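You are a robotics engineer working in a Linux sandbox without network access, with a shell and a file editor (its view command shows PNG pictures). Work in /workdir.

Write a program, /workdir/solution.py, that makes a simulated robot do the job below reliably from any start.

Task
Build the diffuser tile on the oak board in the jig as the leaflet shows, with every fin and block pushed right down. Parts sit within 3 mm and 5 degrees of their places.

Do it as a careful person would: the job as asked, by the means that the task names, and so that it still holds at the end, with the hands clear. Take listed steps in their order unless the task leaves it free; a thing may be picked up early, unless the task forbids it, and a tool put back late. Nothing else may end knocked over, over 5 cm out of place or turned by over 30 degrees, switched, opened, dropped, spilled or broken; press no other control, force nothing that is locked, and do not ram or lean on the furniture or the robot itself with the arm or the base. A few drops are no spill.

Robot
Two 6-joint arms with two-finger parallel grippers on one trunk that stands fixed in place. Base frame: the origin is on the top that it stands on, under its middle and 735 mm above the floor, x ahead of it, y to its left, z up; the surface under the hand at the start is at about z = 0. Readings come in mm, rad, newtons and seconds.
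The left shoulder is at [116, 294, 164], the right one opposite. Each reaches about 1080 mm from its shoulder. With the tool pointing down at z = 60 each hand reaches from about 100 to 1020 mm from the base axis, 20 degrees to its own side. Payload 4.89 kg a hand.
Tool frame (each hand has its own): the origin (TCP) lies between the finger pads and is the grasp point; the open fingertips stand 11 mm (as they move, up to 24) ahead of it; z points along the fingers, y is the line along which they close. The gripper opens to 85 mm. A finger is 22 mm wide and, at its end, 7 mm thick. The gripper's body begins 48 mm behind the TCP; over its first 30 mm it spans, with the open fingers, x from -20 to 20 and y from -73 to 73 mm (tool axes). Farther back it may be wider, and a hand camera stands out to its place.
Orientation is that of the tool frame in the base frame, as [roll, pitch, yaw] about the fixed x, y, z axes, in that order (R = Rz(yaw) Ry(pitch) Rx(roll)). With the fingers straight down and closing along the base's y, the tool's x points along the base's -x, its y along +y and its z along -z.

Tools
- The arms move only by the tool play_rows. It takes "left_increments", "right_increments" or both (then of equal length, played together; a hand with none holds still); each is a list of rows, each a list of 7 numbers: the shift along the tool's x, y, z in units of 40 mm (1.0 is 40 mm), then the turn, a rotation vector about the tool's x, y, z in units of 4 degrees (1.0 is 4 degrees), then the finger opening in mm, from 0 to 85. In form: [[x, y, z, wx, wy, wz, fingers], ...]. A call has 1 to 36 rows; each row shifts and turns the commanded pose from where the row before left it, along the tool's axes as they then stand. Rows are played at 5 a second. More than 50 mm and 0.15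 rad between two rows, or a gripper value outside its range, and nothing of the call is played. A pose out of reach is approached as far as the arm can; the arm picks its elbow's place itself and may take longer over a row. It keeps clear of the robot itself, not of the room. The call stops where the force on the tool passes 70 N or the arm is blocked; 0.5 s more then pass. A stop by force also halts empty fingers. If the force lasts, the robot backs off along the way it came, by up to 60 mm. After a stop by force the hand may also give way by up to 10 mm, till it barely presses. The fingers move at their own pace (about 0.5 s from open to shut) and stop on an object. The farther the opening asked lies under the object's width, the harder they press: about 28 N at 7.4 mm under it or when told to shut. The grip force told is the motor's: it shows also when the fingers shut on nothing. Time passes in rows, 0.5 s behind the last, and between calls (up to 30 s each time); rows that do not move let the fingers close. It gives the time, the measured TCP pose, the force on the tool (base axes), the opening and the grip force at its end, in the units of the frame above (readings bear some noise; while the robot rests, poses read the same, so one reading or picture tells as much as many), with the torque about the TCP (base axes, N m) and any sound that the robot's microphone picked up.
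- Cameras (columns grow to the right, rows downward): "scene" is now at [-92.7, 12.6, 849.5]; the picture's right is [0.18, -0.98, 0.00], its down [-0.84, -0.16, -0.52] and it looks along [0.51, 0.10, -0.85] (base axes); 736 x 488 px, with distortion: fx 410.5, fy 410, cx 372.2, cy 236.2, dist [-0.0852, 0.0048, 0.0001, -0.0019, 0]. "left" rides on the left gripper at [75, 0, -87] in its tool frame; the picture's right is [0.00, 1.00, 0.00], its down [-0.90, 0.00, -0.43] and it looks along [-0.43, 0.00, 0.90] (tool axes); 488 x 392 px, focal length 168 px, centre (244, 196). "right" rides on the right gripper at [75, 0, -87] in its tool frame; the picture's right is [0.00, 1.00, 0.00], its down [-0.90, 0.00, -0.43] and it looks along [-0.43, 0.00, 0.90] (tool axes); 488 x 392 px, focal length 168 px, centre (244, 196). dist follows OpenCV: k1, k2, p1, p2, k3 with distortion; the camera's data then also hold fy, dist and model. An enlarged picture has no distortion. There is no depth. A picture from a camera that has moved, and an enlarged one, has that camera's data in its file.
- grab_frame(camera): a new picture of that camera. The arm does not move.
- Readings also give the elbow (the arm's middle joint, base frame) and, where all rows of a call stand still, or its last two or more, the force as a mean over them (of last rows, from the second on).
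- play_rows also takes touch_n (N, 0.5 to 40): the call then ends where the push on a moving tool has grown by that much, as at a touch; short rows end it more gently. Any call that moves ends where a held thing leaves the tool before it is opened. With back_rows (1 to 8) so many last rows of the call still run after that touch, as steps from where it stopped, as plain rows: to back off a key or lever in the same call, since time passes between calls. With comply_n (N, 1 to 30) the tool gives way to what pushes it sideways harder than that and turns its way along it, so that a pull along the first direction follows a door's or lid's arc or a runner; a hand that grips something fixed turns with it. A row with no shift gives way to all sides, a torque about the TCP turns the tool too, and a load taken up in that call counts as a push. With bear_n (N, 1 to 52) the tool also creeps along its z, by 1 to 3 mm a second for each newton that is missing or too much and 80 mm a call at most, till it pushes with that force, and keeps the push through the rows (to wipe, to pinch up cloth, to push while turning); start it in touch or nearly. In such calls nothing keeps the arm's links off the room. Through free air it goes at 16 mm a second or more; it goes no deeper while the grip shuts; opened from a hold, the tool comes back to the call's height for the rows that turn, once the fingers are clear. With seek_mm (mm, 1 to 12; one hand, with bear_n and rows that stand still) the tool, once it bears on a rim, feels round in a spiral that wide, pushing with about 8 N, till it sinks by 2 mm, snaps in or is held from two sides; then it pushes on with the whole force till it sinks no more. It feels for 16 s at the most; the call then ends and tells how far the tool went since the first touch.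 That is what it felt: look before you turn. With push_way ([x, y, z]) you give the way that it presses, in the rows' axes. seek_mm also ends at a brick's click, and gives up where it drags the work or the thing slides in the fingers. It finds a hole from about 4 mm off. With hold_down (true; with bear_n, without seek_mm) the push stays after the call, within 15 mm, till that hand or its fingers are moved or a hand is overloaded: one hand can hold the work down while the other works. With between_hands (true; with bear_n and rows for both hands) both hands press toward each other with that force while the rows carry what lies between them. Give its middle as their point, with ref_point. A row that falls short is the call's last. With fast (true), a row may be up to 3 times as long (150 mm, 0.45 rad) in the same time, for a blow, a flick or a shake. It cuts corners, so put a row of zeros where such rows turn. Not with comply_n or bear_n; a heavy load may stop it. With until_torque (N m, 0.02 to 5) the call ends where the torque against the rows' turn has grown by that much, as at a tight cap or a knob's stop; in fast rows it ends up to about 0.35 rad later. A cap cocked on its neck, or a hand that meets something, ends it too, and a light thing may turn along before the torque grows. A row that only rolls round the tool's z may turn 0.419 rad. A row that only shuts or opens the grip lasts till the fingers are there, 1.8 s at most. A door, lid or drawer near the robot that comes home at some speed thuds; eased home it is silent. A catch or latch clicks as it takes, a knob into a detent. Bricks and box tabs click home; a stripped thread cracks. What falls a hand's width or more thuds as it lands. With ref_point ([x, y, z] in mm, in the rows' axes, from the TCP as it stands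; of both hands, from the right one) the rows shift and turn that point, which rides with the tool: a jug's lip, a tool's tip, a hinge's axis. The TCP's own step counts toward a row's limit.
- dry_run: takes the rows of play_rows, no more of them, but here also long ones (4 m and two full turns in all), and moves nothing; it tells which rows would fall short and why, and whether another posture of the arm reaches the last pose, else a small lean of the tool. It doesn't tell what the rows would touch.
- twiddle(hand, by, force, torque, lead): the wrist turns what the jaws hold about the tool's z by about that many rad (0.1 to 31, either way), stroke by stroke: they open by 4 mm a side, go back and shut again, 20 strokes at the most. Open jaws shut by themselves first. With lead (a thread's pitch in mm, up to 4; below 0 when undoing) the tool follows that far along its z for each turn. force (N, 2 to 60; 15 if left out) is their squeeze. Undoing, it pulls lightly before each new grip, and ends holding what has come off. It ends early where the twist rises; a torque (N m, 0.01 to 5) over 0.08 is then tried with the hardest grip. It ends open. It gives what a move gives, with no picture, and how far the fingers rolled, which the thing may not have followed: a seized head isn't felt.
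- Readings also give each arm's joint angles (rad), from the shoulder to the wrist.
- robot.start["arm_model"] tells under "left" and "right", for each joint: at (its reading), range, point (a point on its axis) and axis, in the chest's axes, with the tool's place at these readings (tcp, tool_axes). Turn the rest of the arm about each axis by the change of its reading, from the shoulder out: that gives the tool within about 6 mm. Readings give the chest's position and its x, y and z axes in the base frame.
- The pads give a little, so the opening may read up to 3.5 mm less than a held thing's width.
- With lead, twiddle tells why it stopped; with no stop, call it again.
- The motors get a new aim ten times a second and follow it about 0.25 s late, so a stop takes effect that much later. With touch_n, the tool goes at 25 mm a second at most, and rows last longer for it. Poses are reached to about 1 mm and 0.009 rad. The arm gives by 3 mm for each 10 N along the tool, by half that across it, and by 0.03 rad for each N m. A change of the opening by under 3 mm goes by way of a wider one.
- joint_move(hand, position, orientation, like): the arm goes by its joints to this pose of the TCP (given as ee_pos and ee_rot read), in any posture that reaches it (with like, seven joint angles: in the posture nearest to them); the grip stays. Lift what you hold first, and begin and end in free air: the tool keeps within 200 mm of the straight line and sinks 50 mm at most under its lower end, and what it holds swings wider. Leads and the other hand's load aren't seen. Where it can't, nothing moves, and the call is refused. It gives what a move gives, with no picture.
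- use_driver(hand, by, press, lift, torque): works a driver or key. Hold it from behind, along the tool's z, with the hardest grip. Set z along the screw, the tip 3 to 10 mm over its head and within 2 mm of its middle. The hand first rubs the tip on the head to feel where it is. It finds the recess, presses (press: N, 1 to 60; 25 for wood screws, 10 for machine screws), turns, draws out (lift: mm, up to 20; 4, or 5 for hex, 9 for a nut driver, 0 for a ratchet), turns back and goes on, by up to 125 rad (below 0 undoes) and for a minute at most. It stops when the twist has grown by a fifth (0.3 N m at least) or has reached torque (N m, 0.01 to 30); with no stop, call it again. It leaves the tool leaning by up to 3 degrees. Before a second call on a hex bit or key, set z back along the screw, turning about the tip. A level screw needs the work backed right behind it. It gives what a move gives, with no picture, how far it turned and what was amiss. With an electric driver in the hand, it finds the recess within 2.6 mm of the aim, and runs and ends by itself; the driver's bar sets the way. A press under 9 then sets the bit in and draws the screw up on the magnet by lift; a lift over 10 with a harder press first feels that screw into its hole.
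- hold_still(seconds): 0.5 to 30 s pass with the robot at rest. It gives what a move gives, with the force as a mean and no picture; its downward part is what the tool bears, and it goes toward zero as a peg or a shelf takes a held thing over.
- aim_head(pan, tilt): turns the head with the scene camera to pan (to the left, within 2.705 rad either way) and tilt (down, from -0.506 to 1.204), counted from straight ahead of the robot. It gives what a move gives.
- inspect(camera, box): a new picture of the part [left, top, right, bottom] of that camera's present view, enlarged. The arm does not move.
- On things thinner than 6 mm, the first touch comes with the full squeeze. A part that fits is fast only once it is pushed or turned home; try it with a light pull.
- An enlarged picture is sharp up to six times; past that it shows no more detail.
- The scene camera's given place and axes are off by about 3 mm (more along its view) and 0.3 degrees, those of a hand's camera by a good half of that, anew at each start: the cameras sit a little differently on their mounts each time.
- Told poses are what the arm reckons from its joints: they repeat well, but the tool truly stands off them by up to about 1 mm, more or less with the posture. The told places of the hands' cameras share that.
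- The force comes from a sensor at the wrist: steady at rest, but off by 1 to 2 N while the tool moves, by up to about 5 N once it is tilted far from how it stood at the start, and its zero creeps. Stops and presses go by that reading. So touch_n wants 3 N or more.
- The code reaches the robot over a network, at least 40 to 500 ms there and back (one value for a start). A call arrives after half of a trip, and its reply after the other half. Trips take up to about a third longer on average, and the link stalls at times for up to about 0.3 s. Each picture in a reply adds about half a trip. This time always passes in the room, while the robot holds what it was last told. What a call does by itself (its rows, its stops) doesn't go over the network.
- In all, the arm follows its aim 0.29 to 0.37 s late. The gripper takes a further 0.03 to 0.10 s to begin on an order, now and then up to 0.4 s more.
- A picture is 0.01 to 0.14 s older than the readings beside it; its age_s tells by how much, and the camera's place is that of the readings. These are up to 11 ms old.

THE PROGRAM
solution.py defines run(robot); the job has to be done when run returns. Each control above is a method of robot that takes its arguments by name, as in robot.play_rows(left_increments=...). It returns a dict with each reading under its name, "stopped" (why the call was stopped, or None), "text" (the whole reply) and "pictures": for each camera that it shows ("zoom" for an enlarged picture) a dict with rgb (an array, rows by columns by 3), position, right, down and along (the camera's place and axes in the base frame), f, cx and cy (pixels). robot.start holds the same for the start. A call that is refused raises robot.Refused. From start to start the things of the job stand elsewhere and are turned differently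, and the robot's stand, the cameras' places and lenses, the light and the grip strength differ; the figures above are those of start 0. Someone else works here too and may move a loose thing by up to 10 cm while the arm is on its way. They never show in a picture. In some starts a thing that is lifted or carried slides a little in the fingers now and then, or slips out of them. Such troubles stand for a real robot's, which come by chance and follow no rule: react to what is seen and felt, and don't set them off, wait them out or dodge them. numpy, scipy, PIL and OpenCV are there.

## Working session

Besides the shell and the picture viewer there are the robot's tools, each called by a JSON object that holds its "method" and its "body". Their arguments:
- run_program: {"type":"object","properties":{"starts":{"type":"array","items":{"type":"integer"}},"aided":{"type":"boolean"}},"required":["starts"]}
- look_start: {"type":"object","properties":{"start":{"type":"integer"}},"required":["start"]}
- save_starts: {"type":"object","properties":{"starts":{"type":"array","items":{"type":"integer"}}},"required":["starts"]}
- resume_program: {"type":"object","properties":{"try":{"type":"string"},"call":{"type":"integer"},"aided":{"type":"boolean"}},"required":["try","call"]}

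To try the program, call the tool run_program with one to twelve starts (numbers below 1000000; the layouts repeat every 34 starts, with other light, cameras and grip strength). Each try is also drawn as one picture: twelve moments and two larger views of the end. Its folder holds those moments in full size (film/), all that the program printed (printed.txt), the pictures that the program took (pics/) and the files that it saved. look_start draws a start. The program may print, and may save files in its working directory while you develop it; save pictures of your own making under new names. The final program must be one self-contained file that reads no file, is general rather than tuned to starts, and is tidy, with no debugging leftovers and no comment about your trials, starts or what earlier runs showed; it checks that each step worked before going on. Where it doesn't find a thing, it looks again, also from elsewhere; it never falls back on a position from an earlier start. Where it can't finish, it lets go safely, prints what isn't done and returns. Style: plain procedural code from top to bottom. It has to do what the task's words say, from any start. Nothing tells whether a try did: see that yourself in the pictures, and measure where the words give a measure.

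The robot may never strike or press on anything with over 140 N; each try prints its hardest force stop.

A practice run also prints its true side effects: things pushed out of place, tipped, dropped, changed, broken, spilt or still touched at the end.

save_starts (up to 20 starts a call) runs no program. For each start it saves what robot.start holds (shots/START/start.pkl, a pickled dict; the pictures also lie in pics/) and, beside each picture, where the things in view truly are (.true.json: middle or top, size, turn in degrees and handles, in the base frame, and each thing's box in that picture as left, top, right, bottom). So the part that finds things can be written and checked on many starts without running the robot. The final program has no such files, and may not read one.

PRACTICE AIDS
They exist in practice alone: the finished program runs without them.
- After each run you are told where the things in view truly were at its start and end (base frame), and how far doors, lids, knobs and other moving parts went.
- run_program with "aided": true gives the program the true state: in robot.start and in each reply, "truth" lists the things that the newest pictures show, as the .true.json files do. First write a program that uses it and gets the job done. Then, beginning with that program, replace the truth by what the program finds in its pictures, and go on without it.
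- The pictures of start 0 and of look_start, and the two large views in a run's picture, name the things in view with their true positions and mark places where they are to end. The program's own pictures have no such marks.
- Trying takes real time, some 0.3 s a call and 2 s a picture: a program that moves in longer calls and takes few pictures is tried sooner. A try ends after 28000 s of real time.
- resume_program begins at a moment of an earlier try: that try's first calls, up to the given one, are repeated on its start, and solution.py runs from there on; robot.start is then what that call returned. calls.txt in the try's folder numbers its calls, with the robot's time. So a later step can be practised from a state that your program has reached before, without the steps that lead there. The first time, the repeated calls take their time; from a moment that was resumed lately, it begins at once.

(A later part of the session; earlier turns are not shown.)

```bash
cd /workdir && cat src/30_vision.py src/40_survey.py
```

```text
# ---------------------------------------------------------------- seeing

MOUNT = np.array([[0, -0.9026, -0.4305, 75], [1, 0, 0, 0], [0, -0.4305, 0.9026, -86.6], [0, 0, 0, 1]])
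UNSEEN, UNKNOWN, TABLE, CARD, WOOD = range(5)
SHADE = {"birch": WOOD, "walnut": WOOD, "yellow": 5, "teal": 6, "red": 7}
TABLE_TINT = np.array([0.81, 1.0, 1.2])


def project(view, points, mount=None):
    local = carry(inverse(view.tool @ (view.mount if mount is None else mount)), points)
    return local[..., :2] * (view.f / np.maximum(local[..., 2:], 1)) + view.centre


def table_tint(rgb):
    """The camera's colour cast, judged by the blue table; None where too little of it shows."""
    pixels = rgb.reshape(-1, 3) + 4.0
    blue = pixels[(pixels[:, 2] > 1.13 * pixels[:, 0]) & (pixels[:, 2] > 1.03 * pixels[:, 1]) & (pixels[:, 2] > 60)]
    return np.median(blue / blue[:, 1:2], 0) / TABLE_TINT if len(blue) > 8000 else None


def shades(rgb, tint):
    smooth = cv2.GaussianBlur(((rgb + 4.0) / tint / 255).astype(np.float32), (0, 0), 0.7)
    hue, strength, light = cv2.split(cv2.cvtColor(smooth, cv2.COLOR_RGB2HSV))
    hue = (hue + 75) % 360 - 75
    rules = ((UNKNOWN, light < 0.07), (CARD, (strength < 0.15) & (light > 0.5)),
             (TABLE, (hue > 200) & (hue < 235) & (strength > 0.18)),
             (SHADE["teal"], (hue > 160) & (hue <= 200) & (strength > 0.24)),
             (SHADE["red"], (hue < 14) & (strength > 0.25)),
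             (SHADE["yellow"], (hue > 38.5) & (hue < 60) & (strength > 0.55)),
             (WOOD, (hue > 0) & (hue < 50) & (strength > 0.15)))
    return np.select([rule for _, rule in rules], [shade for shade, _ in rules], UNKNOWN).astype(np.uint8)


def look(job, hand, window=None):
    """A picture from a hand's camera, with each pixel sorted by colour and the robot blanked out."""
    if window:
        picture = job.robot.inspect(camera=hand, box=list(window))["pictures"]["zoom"]
    else:
        picture = job.robot.grab_frame(camera=hand)["pictures"][hand]
    rgb = np.asarray(picture["rgb"])
    tint = None if window else table_tint(rgb)
    if tint is not None:
        job.tints[hand].append(tint)
    view = Record(rgb=rgb, tool=tool_pose(job.reading, hand), mount=job.mount[hand], f=picture["f"],
                  centre=np.array([picture["cx"], picture["cy"]]) - 0.5,
                  shades=shades(rgb, np.median(job.tints[hand] or [np.ones(3)], 0)))
    rows, columns = np.indices(rgb.shape[:2])
    across, down = np.abs(columns - view.centre[0]) / view.f, (rows - view.centre[1]) / view.f
    view.shades[(down > 0.06) & ((across > (job.reading[hand + "_width"] / 2 - 2) / 135) | (down > 0.55))] = UNSEEN
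    camera = view.tool @ view.mount
    for ball in np.vstack([standing_balls(job, hand)[:LINK_BALLS - 2], standing_balls(job, OTHER[hand]),
                           *map(pedestal, SIDE)]):
        if carry(inverse(camera), ball[:3])[2] > 1.5 * ball[3]:
            blank(view, ball[:3] + WAYS * ball[3] * 0.9)
    return view


def blank(view, corners):
    outline = cv2.convexHull(np.clip(project(view, corners), -9000, 9000).astype(np.int32))
    cv2.fillConvexPoly(view.shades, outline, UNSEEN)


def shades_at(views, points):
    found = []
    for view in views:
        pixel = np.clip(project(view, points) + 1.5, 0, np.array(view.shades.shape[::-1]) + 1).astype(int)
        found.append(np.pad(view.shades, 1)[pixel[..., 1], pixel[..., 0]])
    return np.array(found)


def match(views, pattern, places):
    """How well a pattern fits at each (x, y, yaw): its inside has its colour, and some view sees past its outline."""
    def seen(points):
        cos, sin = np.cos(places[:, 2:]), np.sin(places[:, 2:])
        x, y, z = points.T
        return shades_at(views, np.stack(np.broadcast_arrays(places[:, :1] + cos * x - sin * y,
                                                             places[:, 1:2] + sin * x + cos * y, z), -1))

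    inside, around = seen(pattern.inside), seen(pattern.around)
    filled = np.isin(inside, pattern.shades).sum(0) / np.maximum((inside != UNSEEN).sum(0), 1)
    hollow = (inside == TABLE).any(0)
    free = np.where((around == TABLE).any(0), 1, 0.6 * ~np.isin(around, [UNSEEN, *pattern.shades]).all(0))
    in_view = [np.maximum((shown != UNSEEN).any(0).mean(1), 0.7) for shown in (inside, around)]
    return np.mean(filled * ~hollow, 1) / in_view[0] * (1 - np.mean(hollow, 1)) * np.mean(free, 1) / in_view[1]


def refine(views, pattern, place):
    """Climbs from a rough (x, y, yaw) to the best fit nearby."""
    steps = grid(*[np.arange(-2, 3)] * 3) * (1, 1, 1 / np.abs(pattern.around[:, :2]).max())
    for stride in pattern.stride * np.array([0.5, 0.35, 0.2, 0.1, 0.05]):
        places = place + steps * stride
        scores = match(views, pattern, places)
        place = places[scores.argmax()] if stride > 0.3 * pattern.stride else places[scores > scores.max() - 2e-3].mean(0)
    return Record(score=scores.max(), pose=spot(place[0], place[1], 0, place[2]))


def search(views, pattern, middle, extent, count=1):
    """The best separate fits of a pattern within extent (x, y) either way of a pose, the best first."""
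    places = carry(middle, grid(*[np.arange(-half, half + 1, pattern.stride) for half in extent], [0])) * (1, 1, 0)
    core = shades_at(views, places[:, None] + ring(3 * pattern.stride, 3 * pattern.stride, pattern.inside[:, 2].mean(), 2))
    places = places[np.isin(core, pattern.shades).sum((0, 2)) > 0.12 * (core != UNSEEN).sum((0, 2))]
    turns = np.arange(0, pattern.symmetry, 1.2 * pattern.stride / np.abs(pattern.around[:, :2]).max())
    scores = np.concatenate([match(views, pattern, places + (0, 0, yaw)) for yaw in turns])
    places = np.vstack([places + (0, 0, yaw) for yaw in turns])
    fits = []
    while len(fits) < 4 + 4 * count and np.any(scores > 0.05):
        rough = places[scores.argmax()]
        fits.append(refine(views, pattern, rough))
        alike = np.cos((places[:, 2] - rough[2]) * 2 * np.pi / pattern.symmetry) > 0
        scores[alike & (np.hypot(*(places - rough)[:, :2].T) < pattern.apart / 2)] = 0
    kept = []
    for fit in sorted(fits, key=lambda fit: -fit.score):
        if fit.score > pattern.least and all(distance(fit.pose, other.pose) > pattern.apart for other in kept):
            kept.append(fit)
    return kept[:count]


def ring(length, width, height, count):
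    """Points along the four sides of a rectangle."""
    along = np.linspace(-0.4, 0.4, count)
    return np.vstack([grid(along * length, (-width / 2, width / 2), [height]),
                      grid((-length / 2, length / 2), along * width, [height])])


def leaflet_pattern():
    def on_card(across, up):
        x, share = grid(across, up).T
        return np.c_[x, -97 + 151 * share, 265 * share]

    up = np.linspace(0.1, 0.95, 6)
    inside = np.vstack([ring(400, 175, 1, 5), on_card((-200, 200), up), on_card(np.linspace(-160, 160, 7), (0.05, 0.85, 0.95))])
    around = np.vstack([ring(445, 220, 0, 6), on_card((-222, 222), up), on_card(np.linspace(-190, 190, 7), (1.05, 1.2))])
    return Record(inside=inside, around=around, shades=[CARD], stride=24, symmetry=2 * np.pi, apart=330, least=0.25)


def board_pattern():
    return Record(inside=np.vstack([ring(182, 182, BOARD_TOP, 6), ring(90, 90, BOARD_TOP, 2)]),
                  around=np.vstack([ring(150, 204, BOARD_TOP, 6)[:12], ring(204, 150, BOARD_TOP, 6)[12:]]),
                  shades=[WOOD, SHADE["yellow"]], stride=10, symmetry=np.pi / 2, apart=100, least=0.72)


def rack_pattern():
    lanes = (np.arange(4) - 1.5) * RACK_PITCH
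    inside = np.vstack([grid((-78, -60, -40, 0, 40, 60, 78), lanes, [36]), grid((-45, 0, 45), (-36, 0, 36), [RACK_FLOOR])])
    around = np.vstack([grid((-75, 75), (-72, -36, 0, 36, 72), (25, 42)), grid((-92, 92), lanes, [36]),
                        grid((-45, -15, 15, 45), (-76, 76), [10])])
    return Record(inside=inside, around=around, shades=[WOOD, SHADE["yellow"], SHADE["red"]], stride=8, symmetry=np.pi,
                  apart=140, least=0.62)


def block_pattern(kind, size, gaps):
    """A block that takes up this length, width and height, probed at these gaps from its faces."""
    length, width, height = size
    inside = [ring(length - 2 * gap, width - 2 * gap, z, 3) for gap in gaps for z in (gap, height - gap)]
    around = [ring(length + 2 * gap, width + 2 * gap, z, 3) for gap in gaps for z in (0, height)]
    return Record(inside=np.vstack(inside), around=np.vstack(around), shades=[SHADE[kind]], stride=6,
                  symmetry=np.pi / 2 if length == width else np.pi, apart=38, least=0.25)


def fin_pattern(top):
    """A standing fin, told by the end at its -x, which overhangs the table."""
    end = np.array([-82, -80, -77, -64])
    return Record(inside=np.vstack([grid(end, (-2, -1, 1, 2), [top]), grid(np.linspace(-50, 80, 6), [0], [top])]),
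                  around=np.vstack([grid(end, (-6, -4, 4, 6), [top]), grid((-90, -87, -85), (-1.5, 0, 1.5), [top])]),
                  shades=[WOOD, SHADE["yellow"], SHADE["red"]])


def outline(corners, spacing):
    """Points along a chain of corners, each paired with one just ahead of it."""
    pairs = []
    for a, b in zip(np.array(corners, float), np.array(corners[1:], float)):
        count = max(3, round(np.linalg.norm(b - a) / spacing))
        pairs += [(a + (b - a) * share, a + (b - a) * (share + 0.01)) for share in np.arange(1, count + 1) / (count + 1)]
    return np.array(pairs)


def nearest_edges(view, pairs, reach, signed):
    """For pairs of pixels along edges: the sharpest step across each, its normal, and whether it is a clear one."""
    along = pairs[:, 1] - pairs[:, 0]
    along /= np.linalg.norm(along, axis=1, keepdims=True)
    normal = along[:, ::-1] * (-1, 1)
    offsets = np.arange(-reach - 1, reach + 1.1, 0.5)
    pixels = (pairs[:, :1] + normal[:, None] * offsets[:, None]).astype(np.float32)
    picture = cv2.GaussianBlur(view.rgb.astype(np.float32), (0, 0), 1.0)
    profile = np.mean([cv2.remap(picture, pixels + np.float32(aside * along[:, None]), None, cv2.INTER_LINEAR,
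                                 borderMode=cv2.BORDER_REPLICATE) for aside in (-2, 0, 2)], 0)
    steps = profile[:, 2:] - profile[:, :-2]
    steps = steps.mean(2) if signed else np.linalg.norm(steps, axis=2) / np.sqrt(3)
    best = np.clip(steps.argmax(1), 1, steps.shape[1] - 2)
    before, peak, after = (steps[np.arange(len(best)), best + k] for k in (-1, 0, 1))
    offset = offsets[best + 1] + 0.25 * (before - after) / np.minimum(before - 2 * peak + after, -1e-6)
    inside = ((pairs[:, 0] > reach + 3) & (pairs[:, 0] < np.array(picture.shape[1::-1]) - reach - 3)).all(1)
    return pairs[:, 0] + normal * offset[:, None], normal, inside & (peak > 1.5) & (peak >= before) & (peak >= after)


def fit_edges(views, pixels_of, numbers, stiffness, reaches, signed):
    """Adjusts numbers till the edges pixels_of(view, numbers) lie on the pictures' own; also gives how many then do."""
    expected = numbers.copy()

    def misses(trial):
        return [((pixels_of(view, trial)[:, 0] - found) * normal).sum(1) * clear
                for view, (found, normal, clear) in zip(views, edges)]

    for reach in reaches:
        edges = [nearest_edges(view, pixels_of(view, numbers), reach, signed) for view in views]
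        numbers = least_squares(lambda trial: np.concatenate([*misses(trial), (trial - expected) * stiffness]),
                                numbers, loss="soft_l1", f_scale=reach / 6).x
    return numbers, np.mean([(np.abs(miss) < 1) & clear for miss, (_, _, clear) in zip(misses(numbers), edges)])


# ---------------------------------------------------------------- finding things

SURVEY_HEIGHT, CLOSE_WINDOW = 480, (114, 50, 374, 259)
LANES = (np.arange(4) - 1.5) * PITCH


def new_part(kind, pose):
    return Record(kind=kind, pose=pose, corners=box(*SIZE[kind]), seen_from=None, misses=0)


def without(things, thing):
    return [other for other in things if other is not thing]


def hide_leaflets(job, views):
    for view, leaflet in itertools.product(views, job.leaflets):
        blank(view, carry(leaflet, np.minimum(LEAFLET, (999, 54, 999))))


def look_around(job):
    """Raises both hands where they stand and looks all round from there."""
    for hand in SIDE:
        straight(job, hand, shift(0, 0, max(SURVEY_HEIGHT - job.aim[hand][2, 3], 0)) @ job.aim[hand])
    views = []
    for hand in SIDE:
        stand = posture_of(hand, job.aim[hand])
        for roll in (2.9, 1.5, 0, -1.5):
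            travel(job, hand, skeleton(hand, np.r_[stand[:5], roll][None])[1][0])
            views.append(look(job, hand))
    return views


def go(job, hand, goal, also=()):
    """Travels to a pose once the other arm is out of the way of it and of the poses in also."""
    ends = np.array([posture_of(hand, tool) for tool in (job.aim[hand], goal, *also)])
    make_way(job, hand, np.vstack([leg(ends[0], ends[1], 120), ends[1:]]))
    travel(job, hand, goal)


def look_at(job, point, favourite, height=400):
    """A wide picture of a point on the table, from as nearly above it as a hand gets; None if neither does."""
    options = []
    for hand in SIDE:
        now = posture_of(hand, job.aim[hand])
        postures = grid(np.arange(-1.9, 2, 0.15), np.arange(270, 740, 75), [height + HAND - 164], [0], [0], (-1.5, 0, 1.5))
        tools = skeleton(hand, postures)[1]
        x, y, z = (inverse(tools @ MOUNT) @ np.r_[point, 1]).T[:3]
        cost = (np.linalg.norm((tools @ MOUNT)[:, :2, 3] - point[:2], axis=1) + 250 * (hand != favourite)
                + 15 * np.abs(postures[:, 5] - now[5]))
        framed = np.flatnonzero((np.abs(x) < 0.9 * z) & (y < -0.15 * z) & (y > -0.9 * z))
        framed = framed[np.argsort(cost[framed])][:60]
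        if len(framed):
            options += [(cost[k], hand, tools[k]) for k in framed[clearance(job, hand, postures[framed], 85, alone=True) > 20]]
    for _, hand, tool in sorted(options, key=lambda option: option[0])[:4]:
        try:
            go(job, hand, tool)
        except Setback:
            continue
        return look(job, hand)
    return None


def find_fixtures(job, views):
    """Finds the leaflets, the board and the racks with their fins; returns whether all of them are there."""
    table = shift(520, 0, 0), (680, 850)
    job.leaflets = [fit.pose for fit in search(views, leaflet_pattern(), *table, 2)]
    job.fixtures = [Record(pose=pose, corners=(LEAFLET[:, None] + 12 * WAYS).reshape(-1, 3)) for pose in job.leaflets]
    boards = search(views, board_pattern(), *table)
    if not boards or not job.leaflets:
        return False
    behind = np.mean(job.leaflets, 0)[:3, 3] - boards[0].pose[:3, 3]
    job.board = max((boards[0].pose @ turn(0, 0, k * np.pi / 2) for k in range(4)), key=lambda pose: pose[:3, 1] @ behind)
    racks = [fit.pose for fit in search(views, rack_pattern(), job.board, (450, 350), 2)]
    job.fixtures += [Record(pose=job.board, corners=box(222, 222, BOARD_TOP)),
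                     Record(pose=job.board @ shift(DOOR - 200, 0, -100), corners=box(400, 4000, 2000))]
    job.room_behind = ROOM_BEHIND
    job.fixtures += [Record(pose=pose, corners=box(124, 128, 20)) for pose in racks]
    lanes = (np.arange(4) - 1.5) * RACK_PITCH
    racks.sort(key=lambda pose: -brightness(views, carry(pose, grid(np.linspace(-60, 60, 9), lanes, (30, 40)))))
    job.parts = [new_part(kind, pose @ shift(0, y, RACK_FLOOR)) for kind, pose in zip(FINS, racks) for y in lanes]
    return len(job.leaflets) == len(racks) == 2


def brightness(views, points):
    levels = []
    for view in views:
        pixels = project(view, points[shades_at([view], points)[0] == WOOD]).round().astype(int)
        levels += list(view.rgb[pixels[:, 1], pixels[:, 0], 1])
    return np.median(levels or [0])


def find_blocks(job, views, middle, extent, gaps):
    """Brings what is known of the loose blocks up to date with what these pictures show around a pose."""
    for kind in BLOCKS:
        fits = search(views, block_pattern(kind, SIZE[kind], gaps), middle, extent, 6)
        fits = [fit for fit in fits if fit.score > 0.45 and in_work_area(job, fit.pose)]
        old = [part for part in job.parts if part.kind == kind]
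        for part in old:
            bare = (shades_at(views, carry(part.pose, ring(24, 24, SIZE[kind][2] / 2, 2))) == TABLE).any(0).mean() > 0.6
            if bare or any(distance(part.pose, fit.pose) < 36 for fit in fits):
                job.parts = without(job.parts, part)
        job.parts += [new_part(kind, fit.pose) for fit in fits[:3]]


def find_fin(view, kind, guess):
    """The pose of a fin that stands near a guess whose -x is toward the camera; or None."""
    length, width, height = SIZE[kind]
    places = carry(guess, grid(np.arange(-20, 21), np.arange(-12, 13), [0])) * (1, 1, 0) + (0, 0, yaw_of(guess))
    scores = match([view], fin_pattern(guess[2, 3] + height), places)
    if scores.max() < 0.6:
        return None
    x, y, yaw = places[scores > scores.max() - 0.01].mean(0)
    top = [(a * length / 2, b * width / 2, height) for a, b in ((-1, -1), (1, -1), (1, 1), (-1, 1), (-1, -1))]
    edges = np.vstack([outline(top, 4), outline(top[3:], 0.5)])

    def pose_of(numbers):
        return spot(x, y, guess[2, 3], yaw) @ spot(numbers[0] - 75, numbers[1], 0, numbers[2] / 80) @ shift(75, 0, 0)

    fits = [fit_edges([view], lambda view, numbers: project(view, carry(pose_of(numbers), edges)), np.array([0, 0, skew]),
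                      np.array([1, 3, 1]), (3, 2, 2), False) for skew in np.arange(-4.5, 4.6, 1.5)]
    return pose_of(max(fits, key=lambda fit: fit[1])[0])


def in_work_area(job, pose):
    """Whether a place lies in front of the leaflets' backs, and off the board."""
    x, y, _ = (inverse(job.board) @ pose)[:3, 3]
    return y < 300 and max(abs(x), abs(y)) > 100


def survey(job):
    views = look_around(job)
    found = find_fixtures(job, views)
    for point in grid((500, 300, 700), (0, 250, -250), [0]):
        if not found:
            views += filter(None, [look_at(job, point, "left", SURVEY_HEIGHT)])
            found = find_fixtures(job, views)
    if not found:
        raise Setback("the board, the racks and the leaflets were not all found")
    favourite = "left" if job.board[1, 3] > -60 else "right"
    for x in (-400, 0, 400):
        views += filter(None, [look_at(job, carry(job.board, np.array([x, -20, 0])), favourite)])
    if not find_fixtures(job, views):
        raise Setback("the board, the racks and the leaflets were not all found")
    hide_leaflets(job, views)
    job.views = views
    find_blocks(job, views, job.board, (780, 480), (4, 7))


def calibrate(job, hand):
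    """Fits the board's place and the camera's mount together, to the grooves as seen from all round."""
    above = job.board @ shift(0, 0, 140) @ DOWN
    tools = [above @ turn(0, 0, k * np.pi / 4) for k in range(8)]
    tools = sorted((tool for tool in tools if room_for(job, hand, [tool], 85) > 10), key=lambda tool: posture_of(hand, tool)[5])
    views = []
    for tool in [tools[k] for k in np.linspace(0, len(tools) - 1, min(4, len(tools))).round().astype(int)]:
        go(job, hand, tool)
        views.append(look(job, hand, CLOSE_WINDOW))
    grooves = np.vstack([outline([(x, y + side, BOARD_TOP) for x, side in ((-84, -3.45), (84, -3.45), (84, 3.45), (-84, 3.45),
                                                                           (-84, -3.45))], 11) for y in LANES])

    def poses(numbers):
        return job.board @ spot(*numbers[:3], numbers[3] / 100), MOUNT @ shift(*numbers[4:7]) @ turn(*numbers[7:] / 200)

    def pixels_of(view, numbers):
        board, mount = poses(numbers)
        return project(view, carry(board, grooves), mount)

    numbers, share = fit_edges(views, pixels_of, np.zeros(10), np.r_[0, 0, 0.5, 0, [0.2] * 6], (16, 12, 8, 5, 3, 3), True)
    if len(views) < 3 or share < 0.5:
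        raise Setback("the grooves were not made out")
    board, job.mount[hand] = poses(numbers)
    job.boards[hand] = raised(board, np.clip(press(job, hand, board @ shift(0, 0, BOARD_TOP), 12), -2, 2))
    straight(job, hand, raised(job.aim[hand], 80))
```

```bash
cd /workdir && cat src/50_job.py
```

```text
# ---------------------------------------------------------------- taking and placing

HOVER = 80
LOAD_WINDOW = {True: (138, 55, 350, 225), False: (150, 120, 338, 271)}


def raised(pose, by):
    return shift(0, 0, by) @ pose


def grip_on(kind, pitch=0):
    """The tool's pose in the frame of a part that it holds by the top, closing along the part's y."""
    _, width, height = SIZE[kind]
    return shift(0, 0, height - (20 if kind in FINS else 13)) @ turn(0, pitch, 0) @ DOWN @ shift(0, 0, -fingertip(width))


def alike_poses(part):
    """The poses in which the part fills the same space as it does now."""
    if part.kind in FINS:
        return [part.pose, part.pose @ turn(0, 0, np.pi)]
    over = shift(0, 0, SIZE[part.kind][2]) @ turn(np.pi, 0, 0)
    return [part.pose @ flip @ turn(0, 0, k * np.pi / 2) for flip in (np.eye(4), over) for k in range(4)]


def grasp_plans(job, hand, part, pitches=(0,), skews=(0,)):
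    """The ways in which a hand can take a part, each with what it costs."""
    plans, now = [], posture_of(hand, job.aim[hand])
    for pose, pitch, skew in itertools.product(alike_poses(part), pitches, skews):
        grip = grip_on(part.kind, pitch)
        tool = shift(*pose[:3, 3]) @ turn(0, 0, skew) @ shift(*-pose[:3, 3]) @ pose @ grip
        if tool[2, 2] < -0.3 and abs(tool[2, 1]) < 0.3:
            plans.append(Record(hand=hand, part=part, grip=grip, tool=tool, cost=60 * abs(pitch) + 200 * abs(skew)))
    if not plans:
        return []
    postures = np.array([[posture_of(hand, raised(plan.tool, rise)) for rise in (0, HOVER / 2, HOVER)] for plan in plans])
    openings = (28, 20) if part.kind in FINS else (70, 62) if any(skews) else (62, 50)
    gaps = [clearance(job, hand, postures.reshape(-1, 6), opening, skip=part, alone=True).reshape(-1, 3) for opening in openings]
    for plan, ends, wide, narrow in zip(plans, postures, *gaps):
        plan.opening, gap = (openings[0], wide) if wide.min() > 3 else (openings[1], narrow)
        plan.gap, plan.headroom = gap.min(), gap[2]
        failures = sum(failed == hand and np.abs(tool - plan.tool).max() < 8 and tool[:3, 0] @ plan.tool[:3, 0] > 0.9
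                       for failed, tool in job.failures)
        plan.cost += (0.1 * distance(plan.tool, job.aim[hand]) + 6 * abs(ends[0, 5] - now[5]) + 15 * (wide.min() <= 3)
                      - 3 * min(plan.gap, 8) - min(plan.headroom, 25) + 100 * failures)
    return sorted((plan for plan in plans if plan.gap > 1), key=lambda plan: plan.cost)


def resting_place(job, hand, part, grip):
    """The tool's pose that stands a part on a free spot from which the building hand can take it; or None."""
    length, width, _ = SIZE[part.kind]
    places = carry(job.board, grid(np.arange(-480, 481, 30), np.arange(-330, 121, 30), [0]))
    free = (shades_at(job.views, places[:, None] + ring(90, 90, 0, 3)) == TABLE).any(0).all(1)
    room = np.full(len(places), 80.0 if part.kind in BLOCKS else 110.0)
    for thing in job.fixtures + without(job.parts, part):
        local = carry(inverse(thing.pose), places + (0, 0, 10))
        room = np.minimum(room, (local @ WAYS.T - (thing.corners @ WAYS.T).max(0)).max(1))
    cost = np.linalg.norm(places - (0.7 * job.board + 0.3 * part.pose)[:3, 3], axis=1) - 10 * room
    before = part.pose
    for k in np.argsort(cost):
        away = min(np.linalg.norm(places[k, :2] - shoulder(side)[:2]) for side in SIDE)
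        if free[k] and away > 300 and room[k] > np.hypot(length, width) / 2 + 10:
            poses = [spot(*places[k, :2], 0, yaw_of(job.aim[hand]) + np.pi + turned * np.pi / 6)
                     for turned in sorted(range(-5, 7), key=abs)]
            gaps = clearance(job, hand, np.array([posture_of(hand, raised(pose @ grip, rise)) for pose in poses
                                                  for rise in (0, HOVER)]), width + 16, skip=part, alone=True).reshape(-1, 2)
            for pose, (low, high) in zip(poses, gaps):
                part.pose = pose
                reachable = low > 2 and high > 20 and any(plan.headroom > 25 for builder in job.builders
                                                          for plan in grasp_plans(job, builder, part))
                part.pose = before
                if reachable:
                    return pose @ grip
    return None


def choose_grasp(job, kind):
    """A straight grasp by the building hand if there is one, else any that can bring a part within its reach."""
    parts = [part for part in job.parts if part.kind == kind]
    plans = [plan for part in parts for hand in job.builders for plan in grasp_plans(job, hand, part) if plan.tool[2, 2] < -0.95]
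    if plans:
        return Record(**vars(min(plans, key=lambda plan: plan.cost)), rest=None)
    pitches = np.radians([0, 15, -15, 30, -30, 45, -45, 53, -53, 60, -60, 67, -67]) if kind in BLOCKS else (0,)
    skews = np.radians([0, 8, -8, 16, -16, 24, -24]) if kind in BLOCKS else (0,)
    plans = [plan for part in parts for hand in SIDE for plan in grasp_plans(job, hand, part, pitches, skews)]
    for plan in sorted(plans, key=lambda plan: plan.cost)[:8]:
        plan.rest = resting_place(job, plan.hand, plan.part, plan.grip)
        if plan.rest is not None:
            return plan
    return None


def look_closely(job, plan):
    """Looks at a part from above it, and brings its place and those of the blocks around it up to date."""
    hand, part = plan.hand, plan.part
    _, below, ahead = carry(inverse(job.aim[hand] @ MOUNT), part.pose[:3, 3])
    view = look(job, hand, np.add(CLOSE_WINDOW, np.array([0, 1, 0, 1]) * (50 if below > 0.1 * ahead else 0)).tolist())
    hide_leaflets(job, [view])
    find_blocks(job, [view], part.pose, (132, 132), (1.5, 4))
    pose = find_fin(view, part.kind, plan.tool @ inverse(plan.grip)) if part.kind in FINS else None
    if pose is not None:
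        part.pose = pose
    elif any(other is part for other in job.parts):
        part.misses += 1
        job.failures.append((hand, plan.tool))
        job.parts = job.parts if part.misses < 2 else without(job.parts, part)
        return
    for other in job.parts:
        if other.kind == part.kind and distance(other.pose, part.pose) < 25:
            other.seen_from = job.aim[hand]


def look_for(job, kind):
    """Looks over the next stretch of the table for a missing part."""
    if job.searches >= 24:
        raise Setback(f"no {kind} part is found that a hand can take")
    y, x = grid((-60, -220), (0, -300, 300, -550, 550))[job.searches % 10]
    hand = job.builders[0] if job.searches // 10 % 2 == 0 else OTHER[job.builders[0]]
    job.searches += 1
    view = look_at(job, carry(job.board, np.array([x, y, 0])), hand, 330)
    if view:
        hide_leaflets(job, [view])
        find_blocks(job, [view], job.board @ shift(x, y, 0), (330, 330), (3, 6))


def grasp(job, plan):
    hand, part = plan.hand, plan.part
    part.seen_from = None
    job.opening[hand] = plan.opening
    settle(job, hand, raised(plan.tool, HOVER - 12))
    if straight(job, hand, plan.tool, 5, touch_n=8):
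        raise Setback("the fingers met something on the way down")
    if np.abs(tool_pose(job.reading, hand) - plan.tool)[:3, 3].max() > 3:
        raise Setback(f"the arm does not get down to the {part.kind} part")
    set_fingers(job, hand, 0)
    if abs(job.reading[hand + "_width"] - SIZE[part.kind][1] + 0.75) > 3:
        raise Setback(f"the fingers did not close on the {part.kind} part")
    job.load[hand] = Record(part=part, pose=inverse(plan.grip))
    play(job, hand, [raised(plan.tool, rise) for rise in (4, 12, 24, 40, 60, HOVER)])


def let_go(job, hand, spare):
    part = job.load[hand].part
    part.pose = job.aim[hand] @ job.load[hand].pose
    job.load[hand] = None
    set_fingers(job, hand, SIZE[part.kind][1] + spare)


def set_down(job, hand, rest):
    """Stands what the hand holds on the table."""
    part = job.load[hand].part
    go(job, hand, raised(rest, HOVER), [rest])
    straight(job, hand, raised(rest, 25), 20)
    straight(job, hand, raised(rest, -6), 3, touch_n=5)
    let_go(job, hand, 16)
    part.pose = spot(*part.pose[:2, 3], 0, yaw_of(part.pose))
    straight(job, hand, raised(rest, HOVER), 20)


def take(job, kind):
    """Gives the hand that then holds a part of this kind by its top."""
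    for _ in range(14):
        plan = choose_grasp(job, kind)
        if plan is None:
            look_for(job, kind)
            continue
        hover = raised(plan.tool, HOVER)
        step = inverse(job.aim[plan.hand]) @ hover
        try:
            if plan.part.seen_from is not job.aim[plan.hand] or np.abs(step[:3, 3]).max() > 25 or step[0, 0] < 0.85:
                job.opening[plan.hand] = max(plan.opening, 40)
                go(job, plan.hand, hover, [plan.tool])
                look_closely(job, plan)
                continue
            grasp(job, plan)
        except Setback:
            job.failures.append((plan.hand, plan.tool))
            raise
        if plan.rest is None:
            return plan.hand
        set_down(job, plan.hand, plan.rest)
    raise Setback(f"no {kind} part could be taken")


def held_edges(kind):
    """The edges of a held part that the hand's camera sees."""
    x, y, z = np.array(SIZE[kind]) * (0.5, 0.5, 1)
    if kind in FINS:
        chains = [[(-x, -y, z), (-x, y, z)]] + [[(a, side, z), (b, side, z)] for side in (-y, y) for a, b in ((-x, -76), (-65, -29))]
        return np.vstack([outline(chain, 2.0 if k else 0.5) for k, chain in enumerate(chains)])
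    chains = [[(-x, y, z), (-x, y, 0), (-x, -y, 0), (-x, -y, z), (-x, y, z)], [(x, -y, z), (x, y, z)]]
    return np.vstack([outline(chain, 4) for chain in chains])


def measure_load(job, hand):
    """Finds how the part lies between the fingers."""
    load = job.load[hand]
    view = look(job, hand, LOAD_WINDOW[load.part.kind in FINS])
    edges = held_edges(load.part.kind)

    def pose_of(numbers):
        return shift(*numbers[:3]) @ shift(0, 0, 16) @ turn(0, numbers[3] / 60, 0) @ shift(0, 0, -16) @ load.pose

    def pixels_of(view, numbers):
        return project(view, carry(view.tool @ pose_of(numbers), edges))

    numbers, share = fit_edges([view], pixels_of, np.zeros(4), np.array([0.1, 1, 1.5, 1.5]), (12, 8, 5, 3), False)
    return numbers, share


def push(job, hand, goal, force):
    """Goes down to a pose, and on after each touch for as long as that gains ground; gives what is left to go."""
    for _ in range(5):
        before = job.aim[hand][2, 3]
        if not straight(job, hand, raised(job.aim[hand], goal[2, 3] - before), 3, touch_n=force):
            break
        if before - job.aim[hand][2, 3] < 0.6 or job.aim[hand][2, 3] - goal[2, 3] < 3.5:
            break
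    return tool_pose(job.reading, hand)[2, 3] - goal[2, 3]


def press(job, hand, top, force):
    """Shuts the fingers and presses with their tips on a point; gives how far above it they came to rest."""
    point = spot(*top[:3, 3], yaw_of(job.aim[hand]) + np.pi) @ DOWN @ shift(0, 0, -fingertip(0))
    above = raised(point, job.aim[hand][2, 3] - point[2, 3])
    job.opening[hand] = 0
    play(job, hand, [between(job.aim[hand], above, k / 4) for k in range(1, 5)])
    return push(job, hand, raised(point, -3), force) - 3


def seat_poses(job, hand, step):
    """The step's seat as the part may be turned in it, the handiest first; those without room are left out."""
    options = []
    for half_turns in (0, 1):
        seat = job.boards.get(hand, job.board) @ step.seat @ turn(0, 0, half_turns * np.pi)
        tool = seat @ grip_on(step.kind)
        tool = raised(tool, max(LATTICE_TOP + 24 - tool[2, 3], 0) + 12)
        gap = room_for(job, hand, [tool, raised(tool, HOVER)], 0, skip=job.load[hand] and job.load[hand].part)
        swing = abs(posture_of(hand, tool)[5] - posture_of(hand, job.aim[hand])[5])
        if gap > 2:
            options.append((4 * swing - 2 * min(gap, 12), seat))
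    return [seat for _, seat in sorted(options, key=lambda option: option[0])]


def insert(job, hand, step):
    """Sets the held part into its seat and lets go of it."""
    seats = seat_poses(job, hand, step)
    if not seats:
        raise Setback("the seat is out of reach")
    seat, load = seats[0], job.load[hand]
    rim = (BOARD_TOP if step.kind == "birch" else LATTICE_TOP) - step.seat[2, 3]
    hover = raised(seat @ grip_on(step.kind), 96 - step.seat[2, 3])
    hover = hover @ shift(40 * (step.kind in FINS), 0, 0)
    go(job, hand, hover, [raised(hover, -40)])
    for x, y in ((0, 0), (0, 0), (2, 0), (-2, 0), (0, 2), (0, -2)):
        measure_load(job, hand)
        home = seat @ shift(x, y, 0) @ inverse(load.pose)
        tips = carry(home, grid((-11, 11), [0], [fingertip(SIZE[step.kind][1])]))[:, 2].min() - job.boards[hand][2, 3]
        short = max(LATTICE_TOP + 1.5 - tips, 0) if step.kind in BLOCKS else 0
        play(job, hand, [between(job.aim[hand], raised(home, 96 - step.seat[2, 3]), 0.5), raised(home, 96 - step.seat[2, 3])])
        settle(job, hand, raised(home, rim + 8))
        left = push(job, hand, raised(home, short or -2), 12)
        if left < (2 if short else 3.5):
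            let_go(job, hand, 18 if step.kind in FINS else 10)
            return
        straight(job, hand, raised(job.aim[hand], hover[2, 3] - job.aim[hand][2, 3]), 10)
        straight(job, hand, hover)
    raise Setback(f"the {step.name} does not go in")


def press_home(job, hand, step):
    """Presses the part right down with the fingertips, and checks by their height that it is."""
    top = job.boards[hand] @ step.seat @ shift(0, 0, SIZE[step.kind][2])
    straight(job, hand, raised(job.aim[hand], max(top[2, 3] + 32 - job.aim[hand][2, 3], 8)), 15)
    proud = press(job, hand, top, 12)
    if proud > 1.2:
        proud = press(job, hand, top, 25)
    straight(job, hand, raised(job.aim[hand], 130 - job.aim[hand][2, 3]))
    if abs(proud) > 1.6:
        raise Setback(f"the {step.name} is not right down")
    return proud


def recover(job):
    """Frees the hands after a setback: what one still holds is stood on the table, and both are lifted."""
    for hand in SIDE:
        load = job.load[hand]
        job.opening[hand] = job.opening[hand] or (20 if job.reading[hand + "_width"] < 2 else 0)
        if load and job.reading[hand + "_width"] < SIZE[load.part.kind][1] - 4:
            load.part.pose = job.aim[hand] @ load.pose
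            load.part.pose = spot(*load.part.pose[:2, 3], RACK_FLOOR * (load.part.kind in FINS), yaw_of(load.part.pose))
            job.load[hand] = load = None
        if not load and job.reading[hand + "_width"] > 3 and job.opening[hand] == 0:
            set_fingers(job, hand, min(job.reading[hand + "_width"] + 12, 85))
        straight(job, hand, raised(job.aim[hand], max(150 - job.aim[hand][2, 3], 0)), 15)
        rest = load and resting_place(job, hand, load.part, inverse(load.pose))
        if rest is not None:
            set_down(job, hand, rest)


def build_steps():
    steps = [Record(kind="birch", name=f"birch fin {k + 1}", seat=shift(0, -y, BOARD_TOP - GROOVE_DEPTH)) for k, y in enumerate(LANES)]
    steps += [Record(kind="walnut", name=f"walnut fin {k + 1}", seat=spot(x, 0, BOARD_TOP, np.pi / 2)) for k, x in enumerate(LANES)]
    for (row, kinds), y in zip(ROWS.items(), (PITCH, 0, -PITCH)):
        steps += [Record(kind=kind, name=f"{kind} block of the {row} row",
                         seat=spot((kinds.index(kind) - 1) * PITCH, y, BOARD_TOP, np.pi / 2)) for kind in BLOCKS]
    return steps


def choose_builders(job, steps):
    """The hand that gets to most of the work, and the other one too if there is a fin or a seat that only it gets to."""
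    seats = {hand: np.array([bool(seat_poses(job, hand, step)) for step in steps]) for hand in SIDE}
    parts = {hand: np.array([bool(grasp_plans(job, hand, part)) for part in job.parts]) for hand in SIDE}
    fins = np.array([part.kind in FINS for part in job.parts])
    first = max(SIDE, key=lambda hand: 10 * seats[hand].sum() + parts[hand] @ (1 + 2 * fins)
                - np.linalg.norm(job.board[:3, 3] - shoulder(hand)) / 1000)
    second = OTHER[first]
    return [second, first] if (seats[second] > seats[first]).any() or (parts[second] > parts[first])[fins].any() else [first]


def do_step(job, step):
    job.builders = [hand for hand in job.boards if seat_poses(job, hand, step)] or list(job.boards)
    for _ in range(6):
        try:
            hand = take(job, step.kind)
            part = job.load[hand].part
            insert(job, hand, step)
            press_home(job, hand, step)
        except Setback as setback:
            print(f"{step.name}: {setback}")
            recover(job)
        else:
            job.parts = without(job.parts, part)
            job.fixtures.append(new_part(step.kind, job.board @ step.seat))
            return
    raise Setback(f"gave up on the {step.name}")


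def run(robot):
    job = Record(robot=robot, reading=robot.start, aim={hand: tool_pose(robot.start, hand) for hand in SIDE},
                 opening=dict.fromkeys(SIDE, 85), load=dict.fromkeys(SIDE), mount=dict.fromkeys(SIDE, MOUNT),
                 tints={hand: [] for hand in SIDE}, leaflets=[], fixtures=[], parts=[], failures=[], searches=0,
                 boards={}, room_behind=TABLE_BEHIND)
    steps = build_steps()
    try:
        survey(job)
        for hand in choose_builders(job, steps):
            calibrate(job, hand)
        while steps:
            do_step(job, steps[0])
            steps.pop(0)
        print("The tile is built.")
    except (Setback, robot.Refused) as setback:
        print(f"Stopped: {setback}. Not done: {', '.join(step.name for step in steps)}.")
    for hand in SIDE:
        straight(job, hand, raised(job.aim[hand], max(200 - job.aim[hand][2, 3], 0)))
```

```bash
cd /workdir && cat w/dev.py w/off.py w/ed.py w/build.sh w/t6.py w/t5.py w/slides.py; ls; ls w
```

```text
# ======== development logger ========
import pickle, traceback, time
np.set_printoptions(precision=1, suppress=True, linewidth=200)
LOG, PICS, LIMIT = [], [], 620
def log(job, *a):
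    LOG.append(f"[{job.robot.n:3d} {job.reading['time']:6.1f}] " + ' '.join(str(x) for x in a))
class Spy:
    def __init__(s, robot): s.robot = robot; s.start = robot.start; s.Refused = robot.Refused; s.n = 0; s.truth = None; s.pic = None
    def __getattr__(s, name):
        def call(**kw):
            s.n += 1
            if s.n > LIMIT: raise RuntimeError('dev call limit')
            r = getattr(s.robot, name)(**kw); s.truth = r.get('truth', s.truth)
            if r.get('pictures'): s.pic = list(r['pictures'].values())[-1]
            return r
        return call
def xyy(T): return f"({T[0,3]:.1f},{T[1,3]:.1f},{T[2,3]:.1f},{np.degrees(yaw_of(T)):.1f})"
def true_of(job, kind, p):
    c = [t for t in job.robot.truth or [] if kind in t['name']]
    return min(c, key=lambda t: np.linalg.norm(np.array(t['centre']) - p)) if c else None
def held_truth(job, hand):
    load = job.load[hand]
    if not load: return ''
    T = tool_pose(job.reading, hand); k = load.part.kind
    c = carry(T @ load.pose, np.array([0, 0, SIZE[k][2] / 2])); t = true_of(job, k, c)
    return '' if not t else f"true-held {(np.array(t['centre']) - c) @ T[:3,:3]} tilt {t.get('tilt')} z{t['foot_top_z']}"
def wrap(name, after):
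    f = globals()[name]
    def g(job, *a, **kw):
        try: r = f(job, *a, **kw)
        except Setback as e:
            if not hasattr(e, 'told'): e.told = 1; log(job, 'SETBACK in', name, e, [ (h, xyy(job.aim[h]), job.reading[h + '_width']) for h in SIDE if job.aim[h][2,3] < 500])
            raise
        m = after(job, r, *a, **kw)
        if m: log(job, name, m)
        return r
    globals()[name] = g
def _look(job, r, hand, window=None):
    PICS.append(dict(job.robot.pic, rgb=cv2.imencode('.jpg', r.rgb[:, :, ::-1], [1, 96])[1], hand=hand, n=job.robot.n, window=window, mount=job.mount[hand], truth=job.robot.truth, tint=np.median(job.tints[hand] or [np.ones(3)], 0),
        load=job.load[hand] and (job.load[hand].part.kind, job.load[hand].pose), r={k: v for k, v in job.reading.items() if k not in ('pictures', 'text', 'truth', 'arm_model')}))
def parts_report(job, parts):
    o = []
    for p in parts:
        c = carry(p.pose, np.array([0, 0, SIZE[p.kind][2] / 2])); t = true_of(job, p.kind, c); q = 180 if p.kind in FINS else 90
        o.append(p.kind[0] + xyy(p.pose) + (f" err{c - t['centre']} {(np.degrees(yaw_of(p.pose)) - t['yaw'] + q / 2) % q - q / 2:.0f}" if t else ''))
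    return ' | '.join(o)
wrap('look', _look)
wrap('play', lambda job, r, hand, tools, **kw: (f"{hand[0]} {xyy(job.aim[hand])} {'touch' if r else ''} {held_truth(job, hand)}" if job.load[hand] and job.robot.truth else None))
wrap('survey', lambda job, r: f"board {xyy(job.board)} leaf {[xyy(l) for l in job.leaflets]} " + ' '.join(p.kind[0] + xyy(p.pose) for p in job.parts[::4][:2] + job.parts[8:]))
wrap('calibrate', lambda job, r, hand: f"{hand} board {xyy(job.boards[hand])} mount {job.mount[hand][:3,3]}")
wrap('look_closely', lambda job, r, plan: f"#{len(PICS)-1} {plan.hand[0]} " + (parts_report(job, [p for p in job.parts if p.seen_from is job.aim[plan.hand]]) or 'NOT SEEN ' + plan.part.kind + xyy(plan.part.pose) + str(true_of(job, plan.part.kind, plan.part.pose[:3,3]))))
wrap('look_for', lambda job, r, kind: f"#{len(PICS)-1} {kind} " + parts_report(job, [p for p in job.parts if p.kind == kind]) + ' TRUE ' + str([(t['centre'], t['yaw'], t['tilt']) for t in job.robot.truth or [] if kind in t['name']]))
wrap('grasp', lambda job, r, plan: f"{plan.hand[0]} {plan.part.kind} {xyy(plan.tool)} tilt {np.degrees(np.arccos(min(1,-plan.tool[2,2]))):.0f} open {plan.opening} gap {plan.gap:.0f} w {job.reading[plan.hand + '_width']} {'RELAY' if plan.rest is not None else ''}")
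wrap('measure_load', lambda job, r, hand: f"#{len(PICS)-1} {r} {held_truth(job, hand)}")
wrap('push', lambda job, r, hand, goal, force: f"left {r:.1f} f {np.array(job.reading[hand + '_ft_force'])}" if job.load[hand] else None)
wrap('press_home', lambda job, r, hand, step: f"{step.name} {r:.1f}")
for _n in ('insert', 'take', 'travel', 'set_down', 'recover'): wrap(_n, lambda *a, **k: None)
_run = run
def run(robot):
    spy = Spy(robot)
    try: _run(spy)
    except Exception: print(traceback.format_exc()[-900:])
    open('log.txt', 'w').write('\n'.join(LOG) + '\n'); pickle.dump(PICS, open('pics.pkl', 'wb'))
    print('calls', spy.n, 'pics', len(PICS), LOG[-1][:12])
import sys,pickle,glob,time
src=''.join(open(f).read() for f in sorted(glob.glob('/workdir/src/*.py')))
exec(compile(src,'src','exec'))
sys.path.insert(0,'/workdir/w')
from sheet import sheet
np.set_printoptions(precision=1,suppress=True,linewidth=170)
COL=np.array([[0,0,0],[90,90,90],[160,90,40],[255,255,255],[60,130,190],[0,255,255],[160,200,0],[0,0,255],[255,0,255]],np.uint8)
class Fake:
    def grab_frame(s,camera): return {'pictures':{camera:s.p}}
    def inspect(s,camera,box): return {'pictures':{'zoom':s.p}}
def newjob():
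    return Record(robot=Fake(),tints={h:[] for h in SIDE},mount={h:MOUNT for h in SIDE},opening={h:85 for h in SIDE},load={h:None for h in SIDE},fixtures=[],parts=[],aim={},failures=[],searches=0,boards={},room_behind=TABLE_BEHIND)
def view_of(job,p):
    job.robot.p=p; job.reading=p['r']; job.aim={h:tool_pose(p['r'],h) for h in SIDE}
    return look(job,p['hand'],None if p['f']<170 else (0,0,1,1))
def draw(im,v,pts,c):
    for u in project(v,pts): 
        if abs(u).max()<5000: cv2.circle(im,(int(u[0]*8),int(u[1]*8)),8,c,-1,cv2.LINE_AA,3)
def truths(P):
    T={}
    for p in P:
        for t in p.get('truth') or []: T[(t['name'],*np.round(np.array(t['centre'])/8))]=t
    return list(T.values())
def load_run(run):
    P=pickle.load(open(glob.glob(f'/workdir/runs/{run}*/pics.pkl')[0],'rb'))
    for p in P: p['rgb']=cv2.imdecode(p['rgb'],1)[:,:,::-1].copy()
    return P
def view2(p):
    job=newjob(); job.mount[p['hand']]=p['mount']; job.tints[p['hand']]=[p['tint']]*9
    return view_of(job,p)
import sys
def rep(f,old,new,cnt=1):
    p='/workdir/'+(f if '/' in f else 'src/'+f); s=open(p).read()
    assert s.count(old)>=1,('missing',f,old[:60])
    assert cnt==0 or s.count(old)==cnt,('count',s.count(old),old[:60])
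    open(p,'w').write(s.replace(old,new))
def cut(f,a,b,new):
    p='/workdir/'+(f if '/' in f else 'src/'+f); s=open(p).read()
    i=s.index(a); j=s.index(b,i+1) if b else len(s)
    open(p,'w').write(s[:i]+new+s[j:])
cd /workdir; cat src/*.py > solution.py; if [ "$1" = dev ]; then cat w/dev.py >> solution.py; fi; python3 -c "import solution" && wc -l solution.py
from off import *
import json
class Kin:
    Refused=KeyError
    def __init__(s,r): s.r=dict(r); s.T={h:tool_pose(r,h) for h in SIDE}; s.rows=0
    def play_rows(s,**kw):
        for h in SIDE:
            for row in kw.get(h+'_increments',[]):
                row=np.array(row); assert np.linalg.norm(row[:3])*40<=50 and np.radians(np.linalg.norm(row[3:6])*4)<=0.15,row
                s.T[h]=s.T[h]@shift(*row[:3]*40)@turn(*np.radians(row[3:6]*4)); s.rows+=1
                assert skeleton(h,posture_of(h,s.T[h])[None])[2][0],('joint',h,posture_of(h,s.T[h]))
                s.r[h+'_width']=row[6] if row[6]>0 else s.w
            s.r[h+'_ee_pos']=s.T[h][:3,3].copy(); s.r[h+'_ee_rot']=Rotation.from_matrix(s.T[h][:3,:3]).as_euler('xyz')
        s.r['stopped']=None
        return dict(s.r)
def look_closely(job,plan): plan.part.seen_from=job.aim[plan.hand]
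def measure_load(job,hand): pass
def look_for(job,kind): raise Setback('no plan for '+kind+str([p.pose[:2,3].round() for p in job.parts if p.kind==kind]))
def press_home(job,hand,step): straight(job,hand,raised(job.aim[hand],130-job.aim[hand][2,3]))
_g=grasp
def grasp(job,plan):
    if plan.rest is not None: print('   relay',plan.hand,plan.part.kind,plan.tool[:3,3].round(),'tilt',round(np.degrees(np.arccos(min(1,-plan.tool[2,2])))),'gap',round(plan.gap),'->',plan.rest[:2,3].round())
    _g(job,plan)
import off
for f in (look_closely,measure_load,look_for,press_home,grasp): setattr(off,f.__name__,f)
def simulate(job):
    steps=build_steps(); t0=time.time()
    hands=choose_builders(job,steps); job.boards={h:job.board for h in hands}; print(' builders',hands,[sum(bool(seat_poses(job,h,st)) for st in steps) for h in SIDE]); used=''
    try:
        for st in steps:
            job.builders=[hand for hand in job.boards if seat_poses(job, hand, st)] or list(job.boards)
            job.robot.w=SIZE[st.kind][1]; h=take(job,st.kind); part=job.load[h].part; insert(job,h,st); press_home(job,h,st); used+=h[0]
            job.parts=without(job.parts,part); job.fixtures.append(new_part(st.kind,job.board@st.seat))
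    except Setback as e: print('   FAIL',st.name,e,{h:posture_of(h,job.aim[h]).round(2) for h in SIDE})
    print('  rows',used,job.robot.rows,round(time.time()-t0,1))
if __name__=='__main__':
  for s in sys.argv[1:]:
    if s.startswith('011'): P=[p for p in pickle.load(open(f'../runs/{s}/pics.pkl','rb')) if p['hand']!='scene']
    else: P=list(itertools.takewhile(lambda p:not p['window'],load_run(s)))
    job=newjob(); V=[view_of(job,p) for p in P]
    print(s,find_fixtures(job,V),[(p.kind,p.pose[:2,3].round()) for p in job.parts[::4]],round(np.degrees(yaw_of(job.board))))
    hide_leaflets(job,V); job.views=V; find_blocks(job,V,job.board,(780,480),(4,7))
    job.robot=Kin(job.reading); simulate(job)
from off import *
ims=[]
MID,EXT=shift(520,0,0),(680,850)
f=lambda fits:[(float(round(q.score,2)),*np.round(q.pose[:2,3]).astype(int).tolist(),round(np.degrees(yaw_of(q.pose)))) for q in fits]
for s in (34,37,38,43,55,59,61):
    P=[p for p in pickle.load(open(f'../runs/011_start{s}/pics.pkl','rb')) if p['hand']!='scene']
    job=newjob(); V=[view_of(job,p) for p in P]; TR=truths(P)
    t0=time.time()
    L=search(V,leaflet_pattern(),MID,EXT,3); t1=time.time()
    print(s,'leaf',f(L),round(t1-t0,1))
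    for v in V:
        for q in L[:2]: blank(v,carry(q.pose,LEAFLET))
    B=search(V,board_pattern(),MID,EXT,3); print('  board',f(B),'racks',f(search(V,rack_pattern(),B[0].pose,(400,400),4)))
    o=[]
    for k in BLOCKS:
        o.append(k)
        for q in search(V,block_pattern(k,SIZE[k],(4,7)),MID,EXT,4):
            T=q.pose
            t=min([t for t in TR if k in t['name']],key=lambda t:np.hypot(*(t['centre'][:2]-T[:2,3])))
            o.append((float(round(q.score,2)),round(np.hypot(*(t['centre'][:2]-T[:2,3]))),round((np.degrees(yaw_of(T))-t['yaw']+45)%90-45)))
    print('  ',*o,round(time.time()-t0,1))
    for k in (0,5) if s in (34,59,61) else ():
        im=V[k].rgb[:,:,::-1].copy()
        for q in L[:2]:
            u=project(V[k],carry(q.pose,LEAFLET)).astype(int)
            for a,b in ((0,1),(1,2),(0,2),(3,4),(4,5),(3,5),(0,3),(1,4),(2,5)): cv2.line(im,tuple(u[a]),tuple(u[b]),(0,0,255),1)
        ims.append((s,im))
sheet(ims,'a.png',3,488)
import re,sys,glob,numpy as np
for f in sorted(glob.glob(f'/workdir/runs/{sys.argv[1]}*/log.txt')):
    print(f.split('/')[-2]); prev=None; n=0
    for line in open(f):
        if ' grasp ' in line and 'SETBACK' not in line: n+=1; kind=line.split()[line.split().index('grasp')+2]; first=False; continue
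        if 'look_closely' in line: prev=None
        m=re.match(r'\[ *(\d+) +([\d.]+)\] play (\w) \((.*?)\) (touch)? true-held \[(.*?)\] tilt (\d+)',line)
        if 'left the tool' in line: print('   SLIP',line[:12],line[line.rindex('[('):].strip())
        if m:
            v=np.array(m[6].split(),float); t=int(m[7])
            if np.abs(v).max()>60: continue
            if (prev is None and (np.abs(v).max()>2.2 or t>2)) or (prev is not None and (np.abs(v-prev[0]).max()>2 or abs(t-prev[1])>2)):
                print('  ',m[1],'grasp#',n+(prev is None),'lift' if prev is None else f'from {prev[0]} t{prev[1]}','->',v,'tilt',t,m[5] or '',m[4])
            prev=v,t
    print('   grasps',n)
pics
runs
shots
solution.py
src
start0
w
a.png
a.txt
b.png
board1.py
build.sh
col.py
dev.py
ed.py
efit.py
exp1.py
geo.py
kin.py
lay.py
lib1.py
m.png
m0.png
m12.png
m18.png
m24.png
m30.png
m6.png
mont.py
o.png
off.py
reach.py
sheet.py
slides.py
t1.py
t10.py
t11.py
t12.py
t13.py
t14.py
t15.py
t2.py
t3.py
t4.py
t5.py
t6.py
t7.py
t8.py
t9.py
v1.py
```

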